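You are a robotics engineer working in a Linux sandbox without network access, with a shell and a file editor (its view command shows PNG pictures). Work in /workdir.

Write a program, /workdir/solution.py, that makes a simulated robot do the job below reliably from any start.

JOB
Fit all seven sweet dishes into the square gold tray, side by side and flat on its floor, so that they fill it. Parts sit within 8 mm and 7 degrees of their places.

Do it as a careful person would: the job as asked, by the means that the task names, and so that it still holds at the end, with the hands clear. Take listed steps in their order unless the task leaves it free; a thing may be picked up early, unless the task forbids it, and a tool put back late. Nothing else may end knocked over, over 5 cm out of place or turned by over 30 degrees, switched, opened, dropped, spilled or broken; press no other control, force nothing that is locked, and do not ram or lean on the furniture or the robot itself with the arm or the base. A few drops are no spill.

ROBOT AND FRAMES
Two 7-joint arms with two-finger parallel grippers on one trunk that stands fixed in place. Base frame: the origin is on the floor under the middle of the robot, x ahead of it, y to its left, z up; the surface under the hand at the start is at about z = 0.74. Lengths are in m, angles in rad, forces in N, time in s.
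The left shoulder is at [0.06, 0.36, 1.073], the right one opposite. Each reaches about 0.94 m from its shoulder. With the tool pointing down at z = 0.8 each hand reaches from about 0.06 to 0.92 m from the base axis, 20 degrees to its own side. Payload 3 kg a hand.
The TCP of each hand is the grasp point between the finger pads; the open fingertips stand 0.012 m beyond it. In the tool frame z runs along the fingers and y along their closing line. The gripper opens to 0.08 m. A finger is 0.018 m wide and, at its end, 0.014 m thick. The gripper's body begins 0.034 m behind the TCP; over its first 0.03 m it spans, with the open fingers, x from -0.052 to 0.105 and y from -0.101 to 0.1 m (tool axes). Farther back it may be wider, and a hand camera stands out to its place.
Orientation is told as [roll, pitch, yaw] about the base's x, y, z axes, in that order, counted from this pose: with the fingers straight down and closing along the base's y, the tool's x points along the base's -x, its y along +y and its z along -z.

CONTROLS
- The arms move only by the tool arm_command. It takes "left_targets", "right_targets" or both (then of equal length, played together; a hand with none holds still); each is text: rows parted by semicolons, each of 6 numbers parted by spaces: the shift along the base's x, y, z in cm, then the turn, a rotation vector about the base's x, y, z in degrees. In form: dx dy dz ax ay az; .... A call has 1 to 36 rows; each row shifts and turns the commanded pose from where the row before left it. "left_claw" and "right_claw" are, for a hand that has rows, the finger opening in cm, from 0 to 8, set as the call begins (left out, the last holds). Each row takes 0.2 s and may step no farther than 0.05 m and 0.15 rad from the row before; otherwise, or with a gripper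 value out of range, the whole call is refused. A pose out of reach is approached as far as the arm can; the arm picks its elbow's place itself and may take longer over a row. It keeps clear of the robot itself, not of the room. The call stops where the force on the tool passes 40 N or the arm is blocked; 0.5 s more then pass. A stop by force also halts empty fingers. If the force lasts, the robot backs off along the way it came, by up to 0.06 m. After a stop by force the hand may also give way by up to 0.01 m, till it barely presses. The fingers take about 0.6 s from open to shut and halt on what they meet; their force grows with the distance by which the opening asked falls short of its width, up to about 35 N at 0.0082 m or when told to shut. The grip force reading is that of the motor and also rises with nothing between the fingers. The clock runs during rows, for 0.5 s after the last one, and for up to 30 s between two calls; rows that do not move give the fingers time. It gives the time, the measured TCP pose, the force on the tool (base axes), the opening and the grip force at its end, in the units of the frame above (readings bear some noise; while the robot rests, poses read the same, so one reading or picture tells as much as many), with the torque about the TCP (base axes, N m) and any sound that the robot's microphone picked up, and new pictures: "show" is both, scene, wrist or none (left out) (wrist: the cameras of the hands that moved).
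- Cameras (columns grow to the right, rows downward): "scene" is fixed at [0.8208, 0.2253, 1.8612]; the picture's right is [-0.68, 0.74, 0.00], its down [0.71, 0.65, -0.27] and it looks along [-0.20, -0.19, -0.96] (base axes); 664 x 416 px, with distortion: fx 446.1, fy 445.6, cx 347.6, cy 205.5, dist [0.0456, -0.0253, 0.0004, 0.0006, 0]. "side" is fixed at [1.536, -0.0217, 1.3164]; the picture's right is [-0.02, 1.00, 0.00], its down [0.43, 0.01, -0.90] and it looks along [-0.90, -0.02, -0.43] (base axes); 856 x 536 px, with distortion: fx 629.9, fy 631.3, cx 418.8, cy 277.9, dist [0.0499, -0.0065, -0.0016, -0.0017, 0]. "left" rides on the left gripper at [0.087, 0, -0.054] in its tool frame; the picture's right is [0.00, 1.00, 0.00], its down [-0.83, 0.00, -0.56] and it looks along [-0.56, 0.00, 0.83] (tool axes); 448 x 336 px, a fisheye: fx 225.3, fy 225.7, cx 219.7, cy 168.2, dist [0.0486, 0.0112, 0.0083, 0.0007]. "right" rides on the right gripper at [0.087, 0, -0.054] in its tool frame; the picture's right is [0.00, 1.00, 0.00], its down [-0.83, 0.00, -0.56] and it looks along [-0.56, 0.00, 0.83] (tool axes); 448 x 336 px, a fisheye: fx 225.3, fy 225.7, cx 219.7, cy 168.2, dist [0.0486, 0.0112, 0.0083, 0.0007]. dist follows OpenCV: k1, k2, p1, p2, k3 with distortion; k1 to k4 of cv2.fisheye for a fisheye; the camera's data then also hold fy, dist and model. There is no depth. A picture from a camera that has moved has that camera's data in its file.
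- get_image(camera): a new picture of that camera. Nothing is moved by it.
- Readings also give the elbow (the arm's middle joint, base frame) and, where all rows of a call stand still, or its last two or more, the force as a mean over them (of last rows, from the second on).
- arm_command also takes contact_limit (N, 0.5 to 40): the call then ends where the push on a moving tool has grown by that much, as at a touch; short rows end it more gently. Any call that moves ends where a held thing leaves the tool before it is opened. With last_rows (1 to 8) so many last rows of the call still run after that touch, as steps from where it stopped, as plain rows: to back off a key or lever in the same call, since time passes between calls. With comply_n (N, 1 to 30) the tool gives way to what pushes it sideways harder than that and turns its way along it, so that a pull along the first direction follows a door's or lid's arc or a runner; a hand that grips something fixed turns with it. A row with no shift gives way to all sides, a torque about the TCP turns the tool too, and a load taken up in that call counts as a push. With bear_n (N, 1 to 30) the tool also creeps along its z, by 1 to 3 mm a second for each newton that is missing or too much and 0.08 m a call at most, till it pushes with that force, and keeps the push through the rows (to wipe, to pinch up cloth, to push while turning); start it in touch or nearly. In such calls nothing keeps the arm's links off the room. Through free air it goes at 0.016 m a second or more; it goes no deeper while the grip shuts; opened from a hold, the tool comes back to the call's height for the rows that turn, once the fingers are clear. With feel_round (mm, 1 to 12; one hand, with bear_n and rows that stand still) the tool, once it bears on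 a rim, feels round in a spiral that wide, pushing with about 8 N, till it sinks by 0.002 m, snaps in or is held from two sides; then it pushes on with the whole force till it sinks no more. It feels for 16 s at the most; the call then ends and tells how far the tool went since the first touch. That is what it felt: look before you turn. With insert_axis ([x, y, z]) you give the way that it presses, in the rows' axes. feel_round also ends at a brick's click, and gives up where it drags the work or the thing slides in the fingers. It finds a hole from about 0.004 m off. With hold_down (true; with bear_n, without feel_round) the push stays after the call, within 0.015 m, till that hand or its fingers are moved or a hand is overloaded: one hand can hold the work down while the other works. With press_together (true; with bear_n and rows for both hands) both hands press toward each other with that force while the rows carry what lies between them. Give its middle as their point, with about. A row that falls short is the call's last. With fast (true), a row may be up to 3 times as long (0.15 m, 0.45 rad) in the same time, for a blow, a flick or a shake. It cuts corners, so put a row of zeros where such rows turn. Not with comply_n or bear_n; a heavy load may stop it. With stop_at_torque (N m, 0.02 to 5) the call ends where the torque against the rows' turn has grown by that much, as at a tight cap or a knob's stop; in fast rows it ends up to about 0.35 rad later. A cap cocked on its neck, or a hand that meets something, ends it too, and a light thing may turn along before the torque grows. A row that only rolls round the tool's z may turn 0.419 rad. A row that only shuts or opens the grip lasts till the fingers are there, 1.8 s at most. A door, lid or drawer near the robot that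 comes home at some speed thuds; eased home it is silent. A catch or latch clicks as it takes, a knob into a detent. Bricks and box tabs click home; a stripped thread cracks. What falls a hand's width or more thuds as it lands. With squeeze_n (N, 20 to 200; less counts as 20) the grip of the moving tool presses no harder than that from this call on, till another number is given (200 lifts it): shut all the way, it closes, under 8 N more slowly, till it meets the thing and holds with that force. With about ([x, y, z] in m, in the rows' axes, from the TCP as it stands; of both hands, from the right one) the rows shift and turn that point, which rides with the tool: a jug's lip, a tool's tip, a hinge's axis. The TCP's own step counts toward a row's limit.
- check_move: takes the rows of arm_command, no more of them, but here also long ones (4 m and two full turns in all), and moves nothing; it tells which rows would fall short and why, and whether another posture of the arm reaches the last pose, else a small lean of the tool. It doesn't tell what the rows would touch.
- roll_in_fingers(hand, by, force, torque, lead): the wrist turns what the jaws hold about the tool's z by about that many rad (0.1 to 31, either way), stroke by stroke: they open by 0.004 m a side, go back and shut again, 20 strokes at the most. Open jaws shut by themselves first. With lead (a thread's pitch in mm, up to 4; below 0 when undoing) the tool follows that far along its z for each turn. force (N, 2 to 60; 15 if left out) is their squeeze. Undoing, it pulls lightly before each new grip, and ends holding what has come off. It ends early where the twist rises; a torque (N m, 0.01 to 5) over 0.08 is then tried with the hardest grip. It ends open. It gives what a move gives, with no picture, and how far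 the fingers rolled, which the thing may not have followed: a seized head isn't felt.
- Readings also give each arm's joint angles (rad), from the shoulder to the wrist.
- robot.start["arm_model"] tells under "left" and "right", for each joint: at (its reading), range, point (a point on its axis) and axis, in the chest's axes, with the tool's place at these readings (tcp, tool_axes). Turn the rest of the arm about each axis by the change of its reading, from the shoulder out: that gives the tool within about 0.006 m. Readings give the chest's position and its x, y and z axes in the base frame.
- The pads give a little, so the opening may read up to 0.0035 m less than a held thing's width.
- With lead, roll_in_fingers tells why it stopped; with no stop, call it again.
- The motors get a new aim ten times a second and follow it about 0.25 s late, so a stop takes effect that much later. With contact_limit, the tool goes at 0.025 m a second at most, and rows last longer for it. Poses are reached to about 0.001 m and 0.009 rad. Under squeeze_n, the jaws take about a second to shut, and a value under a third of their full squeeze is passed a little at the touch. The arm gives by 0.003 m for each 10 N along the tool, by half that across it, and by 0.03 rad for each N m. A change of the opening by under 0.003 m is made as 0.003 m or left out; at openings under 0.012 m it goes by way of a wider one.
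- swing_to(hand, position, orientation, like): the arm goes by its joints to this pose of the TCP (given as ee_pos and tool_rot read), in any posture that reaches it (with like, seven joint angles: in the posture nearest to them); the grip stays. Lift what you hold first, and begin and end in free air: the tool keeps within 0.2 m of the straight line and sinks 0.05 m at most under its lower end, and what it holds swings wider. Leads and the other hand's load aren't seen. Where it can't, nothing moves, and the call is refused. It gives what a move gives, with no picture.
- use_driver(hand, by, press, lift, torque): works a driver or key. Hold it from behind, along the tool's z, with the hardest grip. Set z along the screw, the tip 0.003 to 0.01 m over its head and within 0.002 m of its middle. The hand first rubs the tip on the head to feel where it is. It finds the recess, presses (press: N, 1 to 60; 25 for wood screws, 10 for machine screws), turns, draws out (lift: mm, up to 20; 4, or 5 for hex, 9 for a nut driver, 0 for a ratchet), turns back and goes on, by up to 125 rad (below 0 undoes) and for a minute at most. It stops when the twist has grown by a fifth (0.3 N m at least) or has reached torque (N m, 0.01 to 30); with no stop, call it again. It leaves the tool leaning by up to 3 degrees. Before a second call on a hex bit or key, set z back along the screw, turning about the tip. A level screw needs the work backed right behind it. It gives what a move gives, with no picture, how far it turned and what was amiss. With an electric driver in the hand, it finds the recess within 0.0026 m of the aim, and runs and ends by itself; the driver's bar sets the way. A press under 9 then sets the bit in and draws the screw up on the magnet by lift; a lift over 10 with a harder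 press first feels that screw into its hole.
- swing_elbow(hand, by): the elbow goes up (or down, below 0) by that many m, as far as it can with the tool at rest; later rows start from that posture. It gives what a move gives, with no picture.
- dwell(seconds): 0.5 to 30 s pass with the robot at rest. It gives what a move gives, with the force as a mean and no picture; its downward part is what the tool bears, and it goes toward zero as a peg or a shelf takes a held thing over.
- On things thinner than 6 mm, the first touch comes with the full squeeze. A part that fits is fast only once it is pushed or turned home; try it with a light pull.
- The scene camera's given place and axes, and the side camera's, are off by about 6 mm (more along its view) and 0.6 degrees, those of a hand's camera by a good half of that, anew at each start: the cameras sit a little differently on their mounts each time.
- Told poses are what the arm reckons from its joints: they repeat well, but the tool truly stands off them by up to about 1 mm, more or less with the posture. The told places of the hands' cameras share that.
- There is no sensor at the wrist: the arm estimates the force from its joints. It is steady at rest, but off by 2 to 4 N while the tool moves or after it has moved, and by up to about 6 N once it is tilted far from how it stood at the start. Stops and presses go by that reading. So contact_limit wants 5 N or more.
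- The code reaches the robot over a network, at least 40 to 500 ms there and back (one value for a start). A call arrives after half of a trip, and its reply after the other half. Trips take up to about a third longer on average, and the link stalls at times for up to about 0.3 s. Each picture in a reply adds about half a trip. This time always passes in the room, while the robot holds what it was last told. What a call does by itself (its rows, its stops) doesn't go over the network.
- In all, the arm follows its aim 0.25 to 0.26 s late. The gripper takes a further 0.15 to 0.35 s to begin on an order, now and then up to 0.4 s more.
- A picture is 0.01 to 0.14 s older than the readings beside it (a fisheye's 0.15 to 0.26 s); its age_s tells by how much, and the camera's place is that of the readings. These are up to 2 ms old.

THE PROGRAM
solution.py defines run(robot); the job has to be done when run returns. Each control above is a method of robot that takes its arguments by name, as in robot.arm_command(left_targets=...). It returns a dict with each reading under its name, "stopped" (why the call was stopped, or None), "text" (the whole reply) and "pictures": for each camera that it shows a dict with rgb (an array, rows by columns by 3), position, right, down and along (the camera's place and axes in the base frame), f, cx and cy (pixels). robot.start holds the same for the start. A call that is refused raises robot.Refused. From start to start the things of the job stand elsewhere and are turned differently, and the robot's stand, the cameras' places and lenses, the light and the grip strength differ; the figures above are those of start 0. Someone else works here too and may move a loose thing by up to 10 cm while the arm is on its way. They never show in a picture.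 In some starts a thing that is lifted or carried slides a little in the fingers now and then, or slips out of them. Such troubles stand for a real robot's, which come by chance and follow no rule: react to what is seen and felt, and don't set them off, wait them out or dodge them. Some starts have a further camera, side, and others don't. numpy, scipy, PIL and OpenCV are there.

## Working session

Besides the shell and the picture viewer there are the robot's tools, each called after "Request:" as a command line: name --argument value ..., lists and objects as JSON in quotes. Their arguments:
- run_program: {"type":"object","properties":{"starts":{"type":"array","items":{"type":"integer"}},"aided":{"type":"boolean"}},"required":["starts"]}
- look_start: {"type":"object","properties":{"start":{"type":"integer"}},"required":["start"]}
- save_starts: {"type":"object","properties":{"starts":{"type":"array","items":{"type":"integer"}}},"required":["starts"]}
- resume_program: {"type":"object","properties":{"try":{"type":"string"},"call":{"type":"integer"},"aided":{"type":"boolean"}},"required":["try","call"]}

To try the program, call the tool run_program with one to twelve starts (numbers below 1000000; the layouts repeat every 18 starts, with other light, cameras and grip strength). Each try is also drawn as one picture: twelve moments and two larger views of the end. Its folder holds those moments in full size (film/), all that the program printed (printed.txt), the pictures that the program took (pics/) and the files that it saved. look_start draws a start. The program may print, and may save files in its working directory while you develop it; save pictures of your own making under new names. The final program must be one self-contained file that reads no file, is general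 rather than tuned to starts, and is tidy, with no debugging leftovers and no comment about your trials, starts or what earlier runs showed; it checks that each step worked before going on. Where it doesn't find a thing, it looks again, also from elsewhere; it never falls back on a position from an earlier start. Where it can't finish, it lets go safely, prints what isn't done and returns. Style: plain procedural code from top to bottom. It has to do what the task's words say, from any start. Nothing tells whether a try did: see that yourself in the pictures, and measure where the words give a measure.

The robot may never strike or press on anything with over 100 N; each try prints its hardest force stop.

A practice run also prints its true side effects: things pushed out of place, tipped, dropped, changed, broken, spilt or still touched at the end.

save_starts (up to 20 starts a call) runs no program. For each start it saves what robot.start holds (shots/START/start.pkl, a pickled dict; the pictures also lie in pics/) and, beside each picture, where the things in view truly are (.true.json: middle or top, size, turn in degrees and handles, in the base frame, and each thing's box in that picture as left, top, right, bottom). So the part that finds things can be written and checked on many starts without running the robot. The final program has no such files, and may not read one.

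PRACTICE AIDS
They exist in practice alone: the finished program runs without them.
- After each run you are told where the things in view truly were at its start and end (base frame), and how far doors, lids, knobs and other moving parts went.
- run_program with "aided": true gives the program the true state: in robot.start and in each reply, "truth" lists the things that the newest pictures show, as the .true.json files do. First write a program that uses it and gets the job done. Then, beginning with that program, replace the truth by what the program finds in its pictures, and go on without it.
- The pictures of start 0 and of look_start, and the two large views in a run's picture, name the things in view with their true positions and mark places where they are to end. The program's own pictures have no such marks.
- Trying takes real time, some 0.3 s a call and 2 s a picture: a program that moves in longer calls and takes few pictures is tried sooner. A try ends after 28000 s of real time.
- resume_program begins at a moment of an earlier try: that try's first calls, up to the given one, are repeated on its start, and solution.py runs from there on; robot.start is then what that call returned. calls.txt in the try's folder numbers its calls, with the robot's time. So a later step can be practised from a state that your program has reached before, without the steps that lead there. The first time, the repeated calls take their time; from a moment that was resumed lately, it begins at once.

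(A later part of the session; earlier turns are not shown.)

View /workdir/runs/004_start0/film.png

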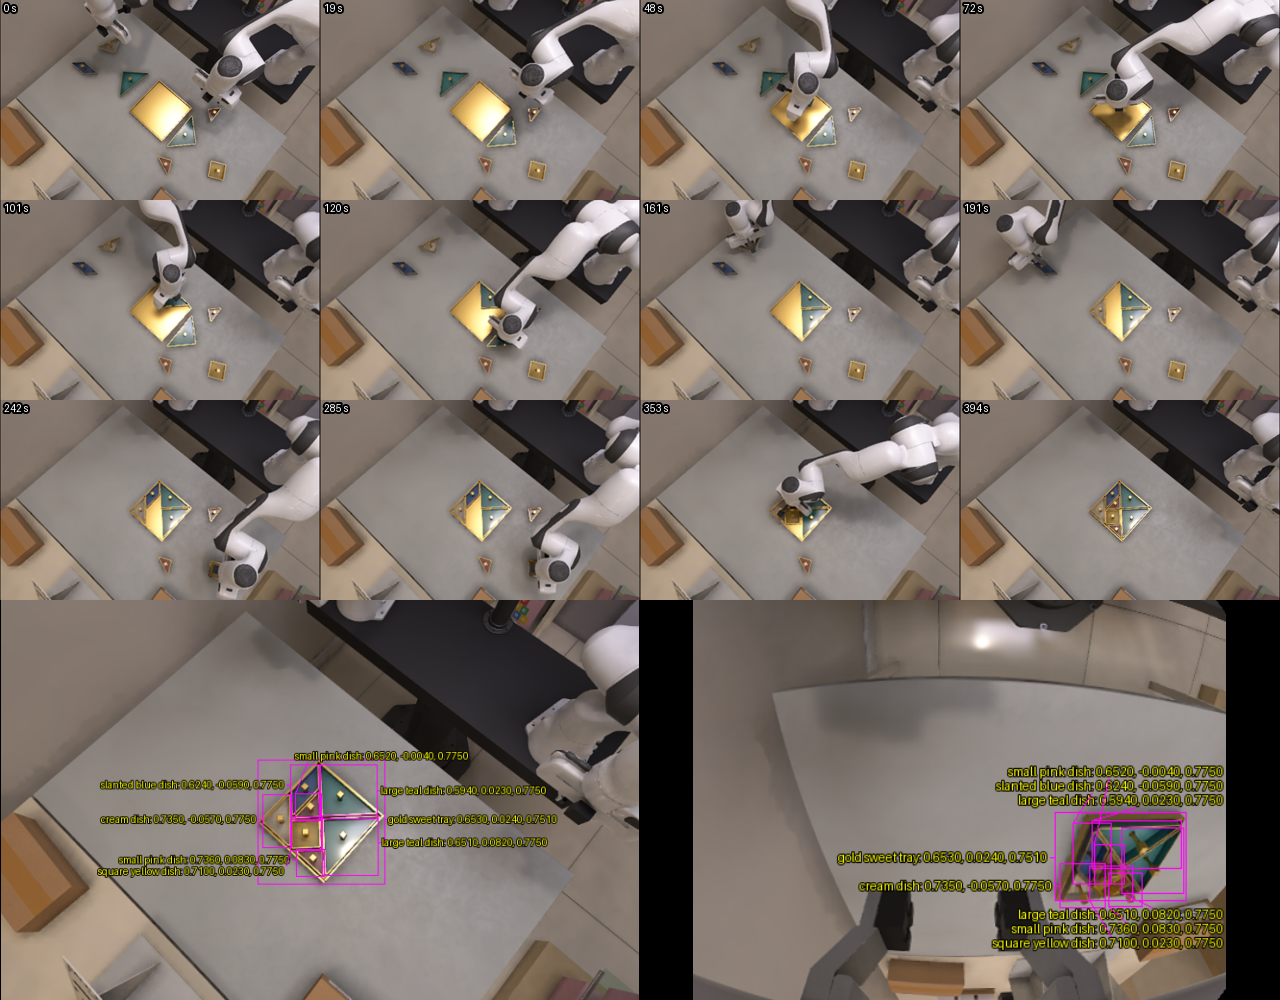

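```bash
cd /workdir && wc -l dev/core.py dev/wrap.py && sed -n 1,420p dev/core.py
```

```text
  966 dev/core.py
   64 dev/wrap.py
 1030 total
"""Fit the seven sweet dishes, a tangram, into the square gold tray.

The hand cameras survey the table and are calibrated on the tray. Each dish is then taken by its
knob, measured in the fingers above the tray, and lowered into the middle of the room left for it.
Poses are 4 x 4 matrices in the base frame. A dish's origin is on its underside, below the knob.
"""
import itertools

import cv2
import numpy as np
from scipy.optimize import minimize
from scipy.spatial.transform import Rotation

# ---------------------------------------------------------------- measures (m, rad)

TABLE_Z = 0.74
TRAY_HALF, TRAY_WALL, TRAY_HEIGHT, TRAY_FLOOR = 0.117, 0.004, 0.022, 0.008
DISH_HEIGHT, DISH_WALL, DISH_CORNER, DISH_PLAY = 0.025, 0.0036, 0.004, 0.001
KNOB, KNOB_Z = 0.016, 0.046
UNIT = 0.055  # a quarter of the tangram's side
ROOT2 = np.sqrt(2)
CORNERS = {
    'large': [(-2, 0), (2, 0), (0, 2)],
    'medium': [(-ROOT2, 0), (ROOT2, 0), (0, ROOT2)],
    'small': [(-1, 0), (1, 0), (0, 1)],
    'square': [(0, 0), (ROOT2, 0), (ROOT2, ROOT2), (0, ROOT2)],
    'slanted': [(0, 0), (2, 0), (3, 1), (1, 1)],
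    'back-slanted': [(1, 0), (3, 0), (2, 1), (0, 1)],
}
SYMMETRY = {'large': 1, 'medium': 1, 'small': 1, 'square': 4, 'slanted': 2, 'back-slanted': 2, 'tray': 4}
# The tangram's square: kind, middle in UNITs from the tray's middle, turn in degrees.
SLOTS = [('large', -4 / 3, 0, -90), ('large', 0, 4 / 3, 180), ('medium', 4 / 3, -4 / 3, -135),
         ('slanted', -0.5, -1.5, 0), ('square', 1, 0, 45), ('small', 5 / 3, 1, 90), ('small', 0, -2 / 3, 0)]

HANDS = ('left', 'right')
SHOULDER = {'left': np.array([0.06, 0.36, 1.073]), 'right': np.array([0.06, -0.36, 1.073])}
ARM_LENGTH, WRIST_BACK, WRIST_ASIDE = 0.716, 0.207, 0.088
SPIN_MIDDLE = {'left': -np.pi / 4, 'right': np.pi / 4}  # the last joint's mid-range, from straight outward
SPIN_RANGE = 2.86
DOWN = np.diag([-1.0, 1.0, -1.0, 1.0])
PARK = {'left': (0.35, 0.42, 1.05), 'right': (0.35, -0.33, 1.05)}
# Survey poses of the tool: x, y, z, pitch.
SURVEY = {'left': [(0.48, 0.44, 0.99, 0.25), (0.73, 0.44, 0.98, 0), (0.73, 0.16, 0.98, 0), (0.48, 0.16, 0.99, 0.25)],
          'right': [(0.48, -0.31, 0.99, 0.25), (0.73, -0.31, 0.98, 0), (0.73, -0.08, 0.98, 0), (0.48, -0.08, 0.99, 0.25)]}
# The underside of the gripper's body and of its camera, in the tool frame.
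HAND_POINTS = np.array([(x, y, -0.034) for x in (-0.035, 0, 0.035) for y in np.linspace(-0.1, 0.1, 9)]
                       + [(x, y, -0.034) for x in (-0.052, 0.06, 0.085, 0.105) for y in (-0.025, 0, 0.025)])
OPENING_CM = 3.2
CARRY = TRAY_FLOOR + KNOB_Z + KNOB / 2 + 0.010  # a carried dish's underside, over the table

GOLD = np.array([0.5, 0.5, -1.0])  # colour mixes in which a rim is brighter than what lies beside it
WARM = np.array([1.0, -0.4, 0.0])


# ---------------------------------------------------------------- geometry

def pose_at(position=(0, 0, 0), turn=(0, 0, 0)):
    pose = np.eye(4)
    pose[:3, :3] = Rotation.from_rotvec(turn).as_matrix()
    pose[:3, 3] = position
    return pose


def flat_pose(x, y, z, yaw):
    return pose_at((x, y, z), (0, 0, yaw))


def raised(pose, by):
    return pose_at((0, 0, by)) @ pose


def inverse(pose):
    return np.linalg.inv(pose)


def apply(pose, points):
    return points @ pose[:3, :3].T + pose[:3, 3]


def turn_of(pose):
    return Rotation.from_matrix(pose[:3, :3]).as_rotvec()


def yaw_of(pose):
    return np.arctan2(-pose[0, 1], pose[1, 1])


def tilt_of(pose):
    return np.arccos(np.clip(pose[2, 2], -1, 1))


def wrap(angle, period=2 * np.pi):
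    return (angle + period / 2) % period - period / 2


def apart(a, b):
    """The distance and the angle between two poses."""
    return np.linalg.norm(a[:3, 3] - b[:3, 3]), np.linalg.norm(turn_of(inverse(a) @ b))


def at_height(points, z):
    return np.column_stack([points, np.full(len(points), z)])


def outward(polygon):
    along = np.roll(polygon, -1, 0) - polygon
    return along[:, ::-1] * (1, -1) / np.linalg.norm(along, axis=1, keepdims=True)


def inset(polygon, by):
    after = outward(polygon)
    before = np.roll(after, 1, 0)
    return polygon - by * (before + after) / (1 + (before * after).sum(1, keepdims=True))


def rounded(polygon):
    angles = np.arctan2(*outward(polygon).T[::-1])
    points = []
    for centre, before, after in zip(inset(polygon, DISH_CORNER), np.roll(angles, 1), angles):
        arc = before + np.linspace(0, 1, 4) * wrap(after - before)
        points.append(centre + DISH_CORNER * np.column_stack([np.cos(arc), np.sin(arc)]))
    return np.vstack(points)


def distance_outside(points, polygon):
    """How far each point lies outside a convex polygon; below zero within it."""
    normals = outward(polygon)
    return (points @ normals.T - (polygon * normals).sum(1)).max(1)


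SQUARE = np.array([(-1.0, -1.0), (1.0, -1.0), (1.0, 1.0), (-1.0, 1.0)])
OUTLINE = {kind: inset((np.array(corners) - np.mean(corners, 0)) * UNIT, DISH_PLAY) for kind, corners in CORNERS.items()}
OUTLINE['tray'] = SQUARE * TRAY_HALF
FOOT = {kind: rounded(polygon) for kind, polygon in OUTLINE.items()}


def footprint(kind, pose):
    return apply(pose, at_height(FOOT[kind], 0))[:, :2]


def gap_between(a, b):
    """The clear distance between two convex polygons; below zero where they overlap."""
    return max(((q @ outward(p).T).min(0) - (p * outward(p)).sum(1)).max() for p, q in ((a, b), (b, a)))


def rim_edges(kind):
    """Points on the outer and inner edge of a rim, each with the way in which its brightness falls."""
    polygon, normals = OUTLINE[kind], outward(OUTLINE[kind])
    height, wall = (TRAY_HEIGHT, TRAY_WALL) if kind == 'tray' else (DISH_HEIGHT, DISH_WALL)
    bend = np.arccos((normals * np.roll(normals, 1, 0)).sum(1))
    margin = 0.001 + 0.005 * np.tan(bend / 2)
    rows = []
    for side, (a, b, normal) in enumerate(zip(polygon, np.roll(polygon, -1, 0), normals)):
        length = np.linalg.norm(b - a)
        first, last = margin[side], length - margin[(side + 1) % len(polygon)]
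        for s in np.linspace(first, last, int((last - first) / 0.003)):
            point = a + (b - a) * s / length
            rows.append((*(point + 0.0002 * normal), height, *normal, 0, side, True))
            rows.append((*(point - wall * normal), height, *-normal, 0, side, False))
    rows = np.array(rows)
    return {'point': rows[:, :3], 'fall': rows[:, 3:6], 'side': rows[:, 6], 'outer': rows[:, 7] > 0}


EDGES = {kind: rim_edges(kind) for kind in OUTLINE}


# ---------------------------------------------------------------- cameras

def to_pixels(view, local):
    """The pixels of points given in the camera's own frame."""
    k = view['dist']
    if view['fisheye']:
        radius = np.hypot(local[..., 0], local[..., 1]) + 1e-12
        angle = np.minimum(np.arctan2(radius, local[..., 2]), 1.5)
        a2 = angle * angle
        xy = local[..., :2] * (angle * (1 + a2 * (k[0] + a2 * (k[1] + a2 * (k[2] + a2 * k[3])))) / radius)[..., None]
    else:
        x, y = local[..., 0] / local[..., 2], local[..., 1] / local[..., 2]
        r2 = np.minimum(x * x + y * y, 1.5)
        gain = 1 + r2 * (k[0] + r2 * (k[1] + r2 * k[4]))
        xy = np.stack([x * gain + 2 * k[2] * x * y + k[3] * (r2 + 2 * x * x),
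                       y * gain + 2 * k[3] * x * y + k[2] * (r2 + 2 * y * y)], -1)
    return xy * view['focal'] + view['centre']


def project(view, points):
    return to_pixels(view, (points - view['pose'][:3, 3]) @ view['pose'][:3, :3])


def sample(image, pixels, mode=cv2.INTER_LINEAR):
    """The image's values at an array of pixels; NaN where it shows nothing."""
    grid = pixels.reshape(len(pixels), -1, 2).astype(np.float32)
    values = cv2.remap(image, grid, None, mode, borderMode=cv2.BORDER_CONSTANT, borderValue=(np.nan,) * 3)
    return values.reshape(pixels.shape[:-1] + image.shape[2:])


def blank_out_hand(view, tool, width):
    """Mark the fingers, the gripper's body and the lens's dark corners as unseen."""
    image = view['image']
    mask = np.zeros(image.shape[:2], np.uint8)
    hulls = [[(0.022, y, -0.0335) for y in np.linspace(-0.13, 0.13, 15)] + [(0.022, y, -0.06) for y in (-0.13, 0.13)]]
    for sign in (-1, 1):
        pad, back = sign * (width / 2 - 0.0005), sign * (width / 2 + 0.014)
        hulls.append(list(itertools.product((-0.01, 0.01), (pad, back), (-0.012, 0.013))))
        hulls.append([(x, y + sign * dy, z) for x in (-0.012, 0.012) for y in (pad, back)
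                      for dy, z in ((0.002, 0.002), (0.016, -0.018), (0.016, -0.036))])
    for hull in hulls:
        cv2.fillPoly(mask, [project(view, apply(tool, np.array(hull))).round().astype(np.int32)]
                     if hull is hulls[0] else
                     [cv2.convexHull(project(view, apply(tool, np.array(hull))).round().astype(np.int32))], 1)
    rows, columns = np.indices(mask.shape)
    mask[np.hypot(columns - view['centre'][0], rows - view['centre'][1]) > 1.16 * view['focal'][0]] = 1
    image[cv2.dilate(mask, np.ones((3, 3), np.uint8)) > 0] = np.nan


def aim_view(job, view):
    """Give a view its camera's calibrated place, and the picture with the table's grey as white."""
    mount = job['mount'].get(view['camera'], np.zeros(6))
    view['pose'] = view['told'] @ pose_at(mount[:3], mount[3:])
    rgb = view['rgb'].astype(np.float32)
    pixels = rgb[::4, ::4].reshape(-1, 3)
    pixels = pixels[pixels.max(1) > np.percentile(pixels.max(1), 20)]
    colourfulness = np.ptp(pixels, axis=1) / (pixels.max(1) + 1)
    white = np.median(pixels[colourfulness <= np.percentile(colourfulness, 25)], 0)
    view['image'] = rgb / np.maximum(white, 1)
    if view['camera'] in HANDS:
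        blank_out_hand(view, view['tool'], view['width'])
    return view


def look(job, camera):
    picture = job['robot'].get_image(camera=camera)['pictures'][camera]
    told = np.eye(4)
    told[:3, :3] = Rotation.from_matrix(np.column_stack([picture[k] for k in ('right', 'down', 'along')])).as_matrix()
    told[:3, 3] = picture['position']
    view = {'camera': camera, 'told': told, 'rgb': picture['rgb'], 'dist': picture['dist'],
            'fisheye': picture['model'] == 'fisheye', 'focal': np.array([picture['f'], picture['fy']]),
            'centre': np.array([picture['cx'], picture['cy']])}
    if camera in HANDS:
        view.update(tool=tool_pose(job, camera), width=job['reading'][camera + '_width'])
    return aim_view(job, view)


# ---------------------------------------------------------------- finding outlines

CELL = 0.002


def plane_points(plane, half, cell):
    x, y = np.meshgrid(np.arange(-half[0], half[0], cell), np.arange(-half[1], half[1], cell))
    return apply(plane, np.stack([x, y, np.zeros_like(x)], -1))


def goldness(image):
    return (image @ GOLD / np.sqrt(image.mean(-1) + 0.1)).astype(np.float32)


def gold_map(views, plane, half):
    """How golden each cell of a plane looks, from the views that see it best; NaN where none does."""
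    points = plane_points(plane, half, CELL)
    total, weights = np.zeros(points.shape[:2]), np.zeros(points.shape[:2])
    for view in views:
        gold = sample(goldness(view['image']), project(view, points))
        rays = view['pose'][:3, 3] - points
        weight = np.isfinite(gold) * (rays @ plane[:3, 2] / np.linalg.norm(rays, axis=-1) ** 2) ** 8
        total += weight * np.nan_to_num(gold)
        weights += weight
    return (total / np.where(weights > 0, weights, np.nan)).astype(np.float32)


def running_sums(gold, direction, border):
    """Sums along lines of the evidence for a rim that faces this way: for a step, and for a ridge."""
    rows, columns = gold.shape
    size = int(np.hypot(rows, columns)) + 4
    c, s = np.cos(direction), np.sin(direction)
    warp = np.array([[c, -s, (columns - (c - s) * size) / 2], [s, c, (rows - (s + c) * size) / 2]])
    turned = cv2.warpAffine(gold, warp, (size, size), flags=cv2.INTER_LINEAR | cv2.WARP_INVERSE_MAP, borderValue=np.nan)
    turned = (turned + np.roll(turned, 1, 0) + np.roll(turned, -1, 0)) / 3
    outside = np.nan_to_num(np.clip((turned - np.roll(turned, -3, 1)) / 0.10, -0.5, 1), nan=0.3)
    inside = np.nan_to_num(np.clip((turned - np.roll(turned, 3, 1)) / 0.06, -0.5, 1), nan=0.3)
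    warp[:, 2] += border
    return [cv2.warpAffine(np.cumsum(evidence, 0), warp, (columns + 2 * border, rows + 2 * border),
                           borderMode=cv2.BORDER_REPLICATE) for evidence in (outside, (outside + inside) / 2)]


def find_outlines(views, kinds, plane, half, count):
    """The likeliest poses, best first, of things of these kinds whose rims lie in the plane."""
    gold = gold_map(views, plane, half)
    rows, columns = gold.shape
    border = int(1.5 * TRAY_HALF / CELL)
    best = {kind: np.full(gold.shape, -1, np.float32) for kind in kinds}
    best_yaw = {kind: np.zeros(gold.shape) for kind in kinds}
    for base in np.radians(np.arange(0, 45, 3)):  # all sides run at multiples of 45 degrees
        sums = [running_sums(gold, base + eighth * np.pi / 4, border) for eighth in range(8)]
        for kind in kinds:
            rim = inset(OUTLINE[kind], DISH_WALL / 2)
            for yaw in base + np.arange(8 // SYMMETRY[kind]) * np.pi / 4:
                corners = apply(flat_pose(0, 0, 0, yaw), at_height(rim, 0))[:, :2] / CELL
                sides = []
                for a, b, normal in zip(corners, np.roll(corners, -1, 0), outward(corners)):
                    eighth = round((np.arctan2(normal[1], normal[0]) - base) / (np.pi / 4)) % 8
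                    image = sums[eighth][kind not in ('square', 'tray')]
                    length = np.linalg.norm(b - a)
                    ends = [cv2.getRectSubPix(image, (columns, rows),
                                              a + (b - a) * s / length + border + ((columns - 1) / 2, (rows - 1) / 2))
                            for s in (3.5, length - 3.5)]
                    sides.append((ends[1] - ends[0]) / np.float32(length - 7))
                score = (np.mean(sides, 0) + np.min(sides, 0)) / 2
                best_yaw[kind][score > best[kind]] = yaw
                np.maximum(best[kind], score, out=best[kind])
    found = []
    for kind in kinds:
        height = EDGES[kind]['point'][0, 2]
        for _ in range(count):
            row, column = np.unravel_index(best[kind].argmax(), gold.shape)
            pose = plane @ flat_pose(column * CELL - half[0], row * CELL - half[1], -height, best_yaw[kind][row, column])
            found.append({'kind': kind, 'pose': pose, 'likeness': float(best[kind][row, column])})
            best[kind][max(row - 6, 0):row + 7, max(column - 6, 0):column + 7] = -1
    return sorted(found, key=lambda thing: -thing['likeness'])


# ---------------------------------------------------------------- fitting rims to pictures

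def blocked(points, eye, polygon, low, high):
    """Which of the lines of sight from the points to the eye pass through an upright prism."""
    normals = np.vstack([at_height(outward(polygon), 0), (0, 0, -1), (0, 0, 1)])
    offsets = np.append((polygon * outward(polygon)).sum(1), (-low, high))
    rate = (eye - points) @ normals.T + 1e-12
    crossing = (offsets - points @ normals.T) / rate
    return np.where(rate < 0, crossing, 0).max(1).clip(0) < np.where(rate > 0, crossing, 1).min(1).clip(max=1)


def hidden(points, eye, thing, others):
    """Which points of a thing its own knob or another dish hides."""
    result = np.zeros(len(points), bool)
    for dish in [thing] + [other for other in others if other is not thing]:
        if dish['kind'] == 'tray' or np.linalg.norm(dish['pose'][:2, 3] - thing['pose'][:2, 3]) > 0.32:
            continue
        into = inverse(dish['pose'])
        local, local_eye = apply(into, points), apply(into, eye)
        result |= blocked(local, local_eye, SQUARE * (KNOB / 2 + 0.002), KNOB_Z - 0.010, KNOB_Z + 0.010)
        result |= blocked(local, local_eye, SQUARE * 0.005, 0, KNOB_Z)
        if dish is not thing:
            result |= blocked(local, local_eye, inset(OUTLINE[dish['kind']], -0.0005), 0, DISH_HEIGHT + 0.0005)
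    return result


def visible_edges(thing, view, others):
    """The points of a rim's edges that should show in a view, with the colour mix that shows each."""
    edges, pose, eye = EDGES[thing['kind']], thing['pose'], view['pose'][:3, 3]
    points, fall = apply(pose, edges['point']), edges['fall'] @ pose[:3, :3].T
    rays = eye - points
    rise = np.maximum(rays @ pose[:3, 2], 1e-6)
    facing = (rays * fall).sum(1) / rise  # above zero where the wall below the edge is seen
    use = (np.abs(facing) < 1.5) & (np.linalg.norm(rays, axis=1) < 3 * rise) & ~hidden(points, eye, thing, others)
    against_table = edges['outer'] & (facing < 0)
    mix = np.tile(GOLD, (len(points), 1))
    if thing['kind'] in ('tray', 'square'):
        mix[~against_table] = WARM
    if thing['kind'] == 'tray':
        use &= against_table | (~edges['outer'] & (facing > 0.25))
    for tray in (other for other in others if other['kind'] == 'tray' and thing['kind'] != 'tray'):
        behind = points - rays * ((points[:, 2] - tray['pose'][2, 3] - TRAY_HEIGHT) / rays[:, 2])[:, None]
        over_tray = np.abs(apply(inverse(tray['pose']), behind)[:, :2]).max(1) < TRAY_HALF + 0.004
        use &= ~(edges['outer'] & (facing < 0.1) & over_tray)
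    return points[use], fall[use], mix[use], edges['side'][use]


def measure_edges(thing, view, others, reach):
    """For each visible edge point: its offset in pixels to the nearest fitting edge, and that one's strength."""
    points, fall, mix, side = visible_edges(thing, view, others)
    if not len(points):
        return None
    pixels = project(view, points)
    slopes = np.stack([(project(view, points + 1e-5 * axis) - pixels) / 1e-5 for axis in np.eye(3)], 2)
    along = np.einsum('nij,nj->ni', slopes, np.cross(thing['pose'][:3, 2], fall))
    along /= np.linalg.norm(along, axis=1, keepdims=True)
    across = along[:, ::-1] * (1, -1)
    across *= np.sign(np.einsum('ni,nij,nj->n', across, slopes, fall))[:, None]
    steps = np.arange(-reach - 1, reach + 1.1, 0.5)
    strip = sample(view['image'], pixels[:, None, None] + steps[:, None, None] * across[:, None, None]
                   + np.arange(-2, 3)[:, None] * along[:, None, None], cv2.INTER_CUBIC).mean(2)
    seen = np.isfinite(strip[:, len(steps) // 2 - 4:len(steps) // 2 + 5]).all((1, 2))
    if not seen.any():
        return None
    strip, rows = strip[seen], np.arange(seen.sum())
    profile = np.einsum('nsc,nc->ns', strip, mix[seen]) / (np.nanmean(strip, axis=(1, 2))[:, None] + 0.15)
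    drop = np.nan_to_num(profile[:, :-2] - profile[:, 2:])
    before, middle, after = drop[:, :-2], drop[:, 1:-1], drop[:, 2:]
    peaks = np.where((middle >= before) & (middle > after), middle.clip(0), 0)
    k = (np.sqrt(peaks) * np.exp(-0.5 * (steps[2:-2] / reach) ** 2)).argmax(1)
    bend = np.minimum(before - 2 * middle + after, -1e-9)[rows, k]
    offset = steps[2:-2][k] + (0.25 * (before - after)[rows, k] / bend).clip(-0.5, 0.5)
    return {'point': points[seen], 'offset': offset, 'strength': peaks[rows, k], 'side': side[seen],
            'gradient': np.einsum('ni,nij->nj', across, slopes)[seen], 'pixel': pixels[seen], 'across': across[seen]}


def motion_slopes(edges, frame):
    """How each edge's offset changes as its point shifts along, and turns about, a frame's axes."""
    gradient, axes = edges['gradient'], frame[:3, :3]
    return np.hstack([gradient @ axes, np.cross(edges['point'] - frame[:3, 3], gradient) @ axes])


def fit(job, things, views, play, reaches, others, frame=None, calibrate=False):
    """Move things, by about `play` in the axes of `frame` (else their own), till their rims lie on the edges."""
    starts = [thing['pose'] for thing in things]
    frames = [start if frame is None else frame for start in starts]
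    cameras = HANDS if calibrate else ()
    sigma = np.concatenate([play] * len(things) + [(0.005,) * 3 + (0.01,) * 3] * len(cameras))
    state = np.concatenate([np.zeros(6 * len(things))] + [job['mount'][hand] for hand in cameras])
    for reach in reaches:
        normal, pull = np.diag(sigma ** -2.0), -state / sigma ** 2
        for (i, thing), view in itertools.product(enumerate(things), views):
            edges = measure_edges(thing, view, others, reach)
            if edges is None:
                continue
            slopes, index = motion_slopes(edges, frames[i] @ pose_at(state[6 * i:6 * i + 3])), 6 * i + np.arange(6)
            if view['camera'] in cameras:
                slopes = np.hstack([slopes, -motion_slopes(edges, view['pose'])])
                index = np.append(index, 6 * (len(things) + cameras.index(view['camera'])) + np.arange(6))
```

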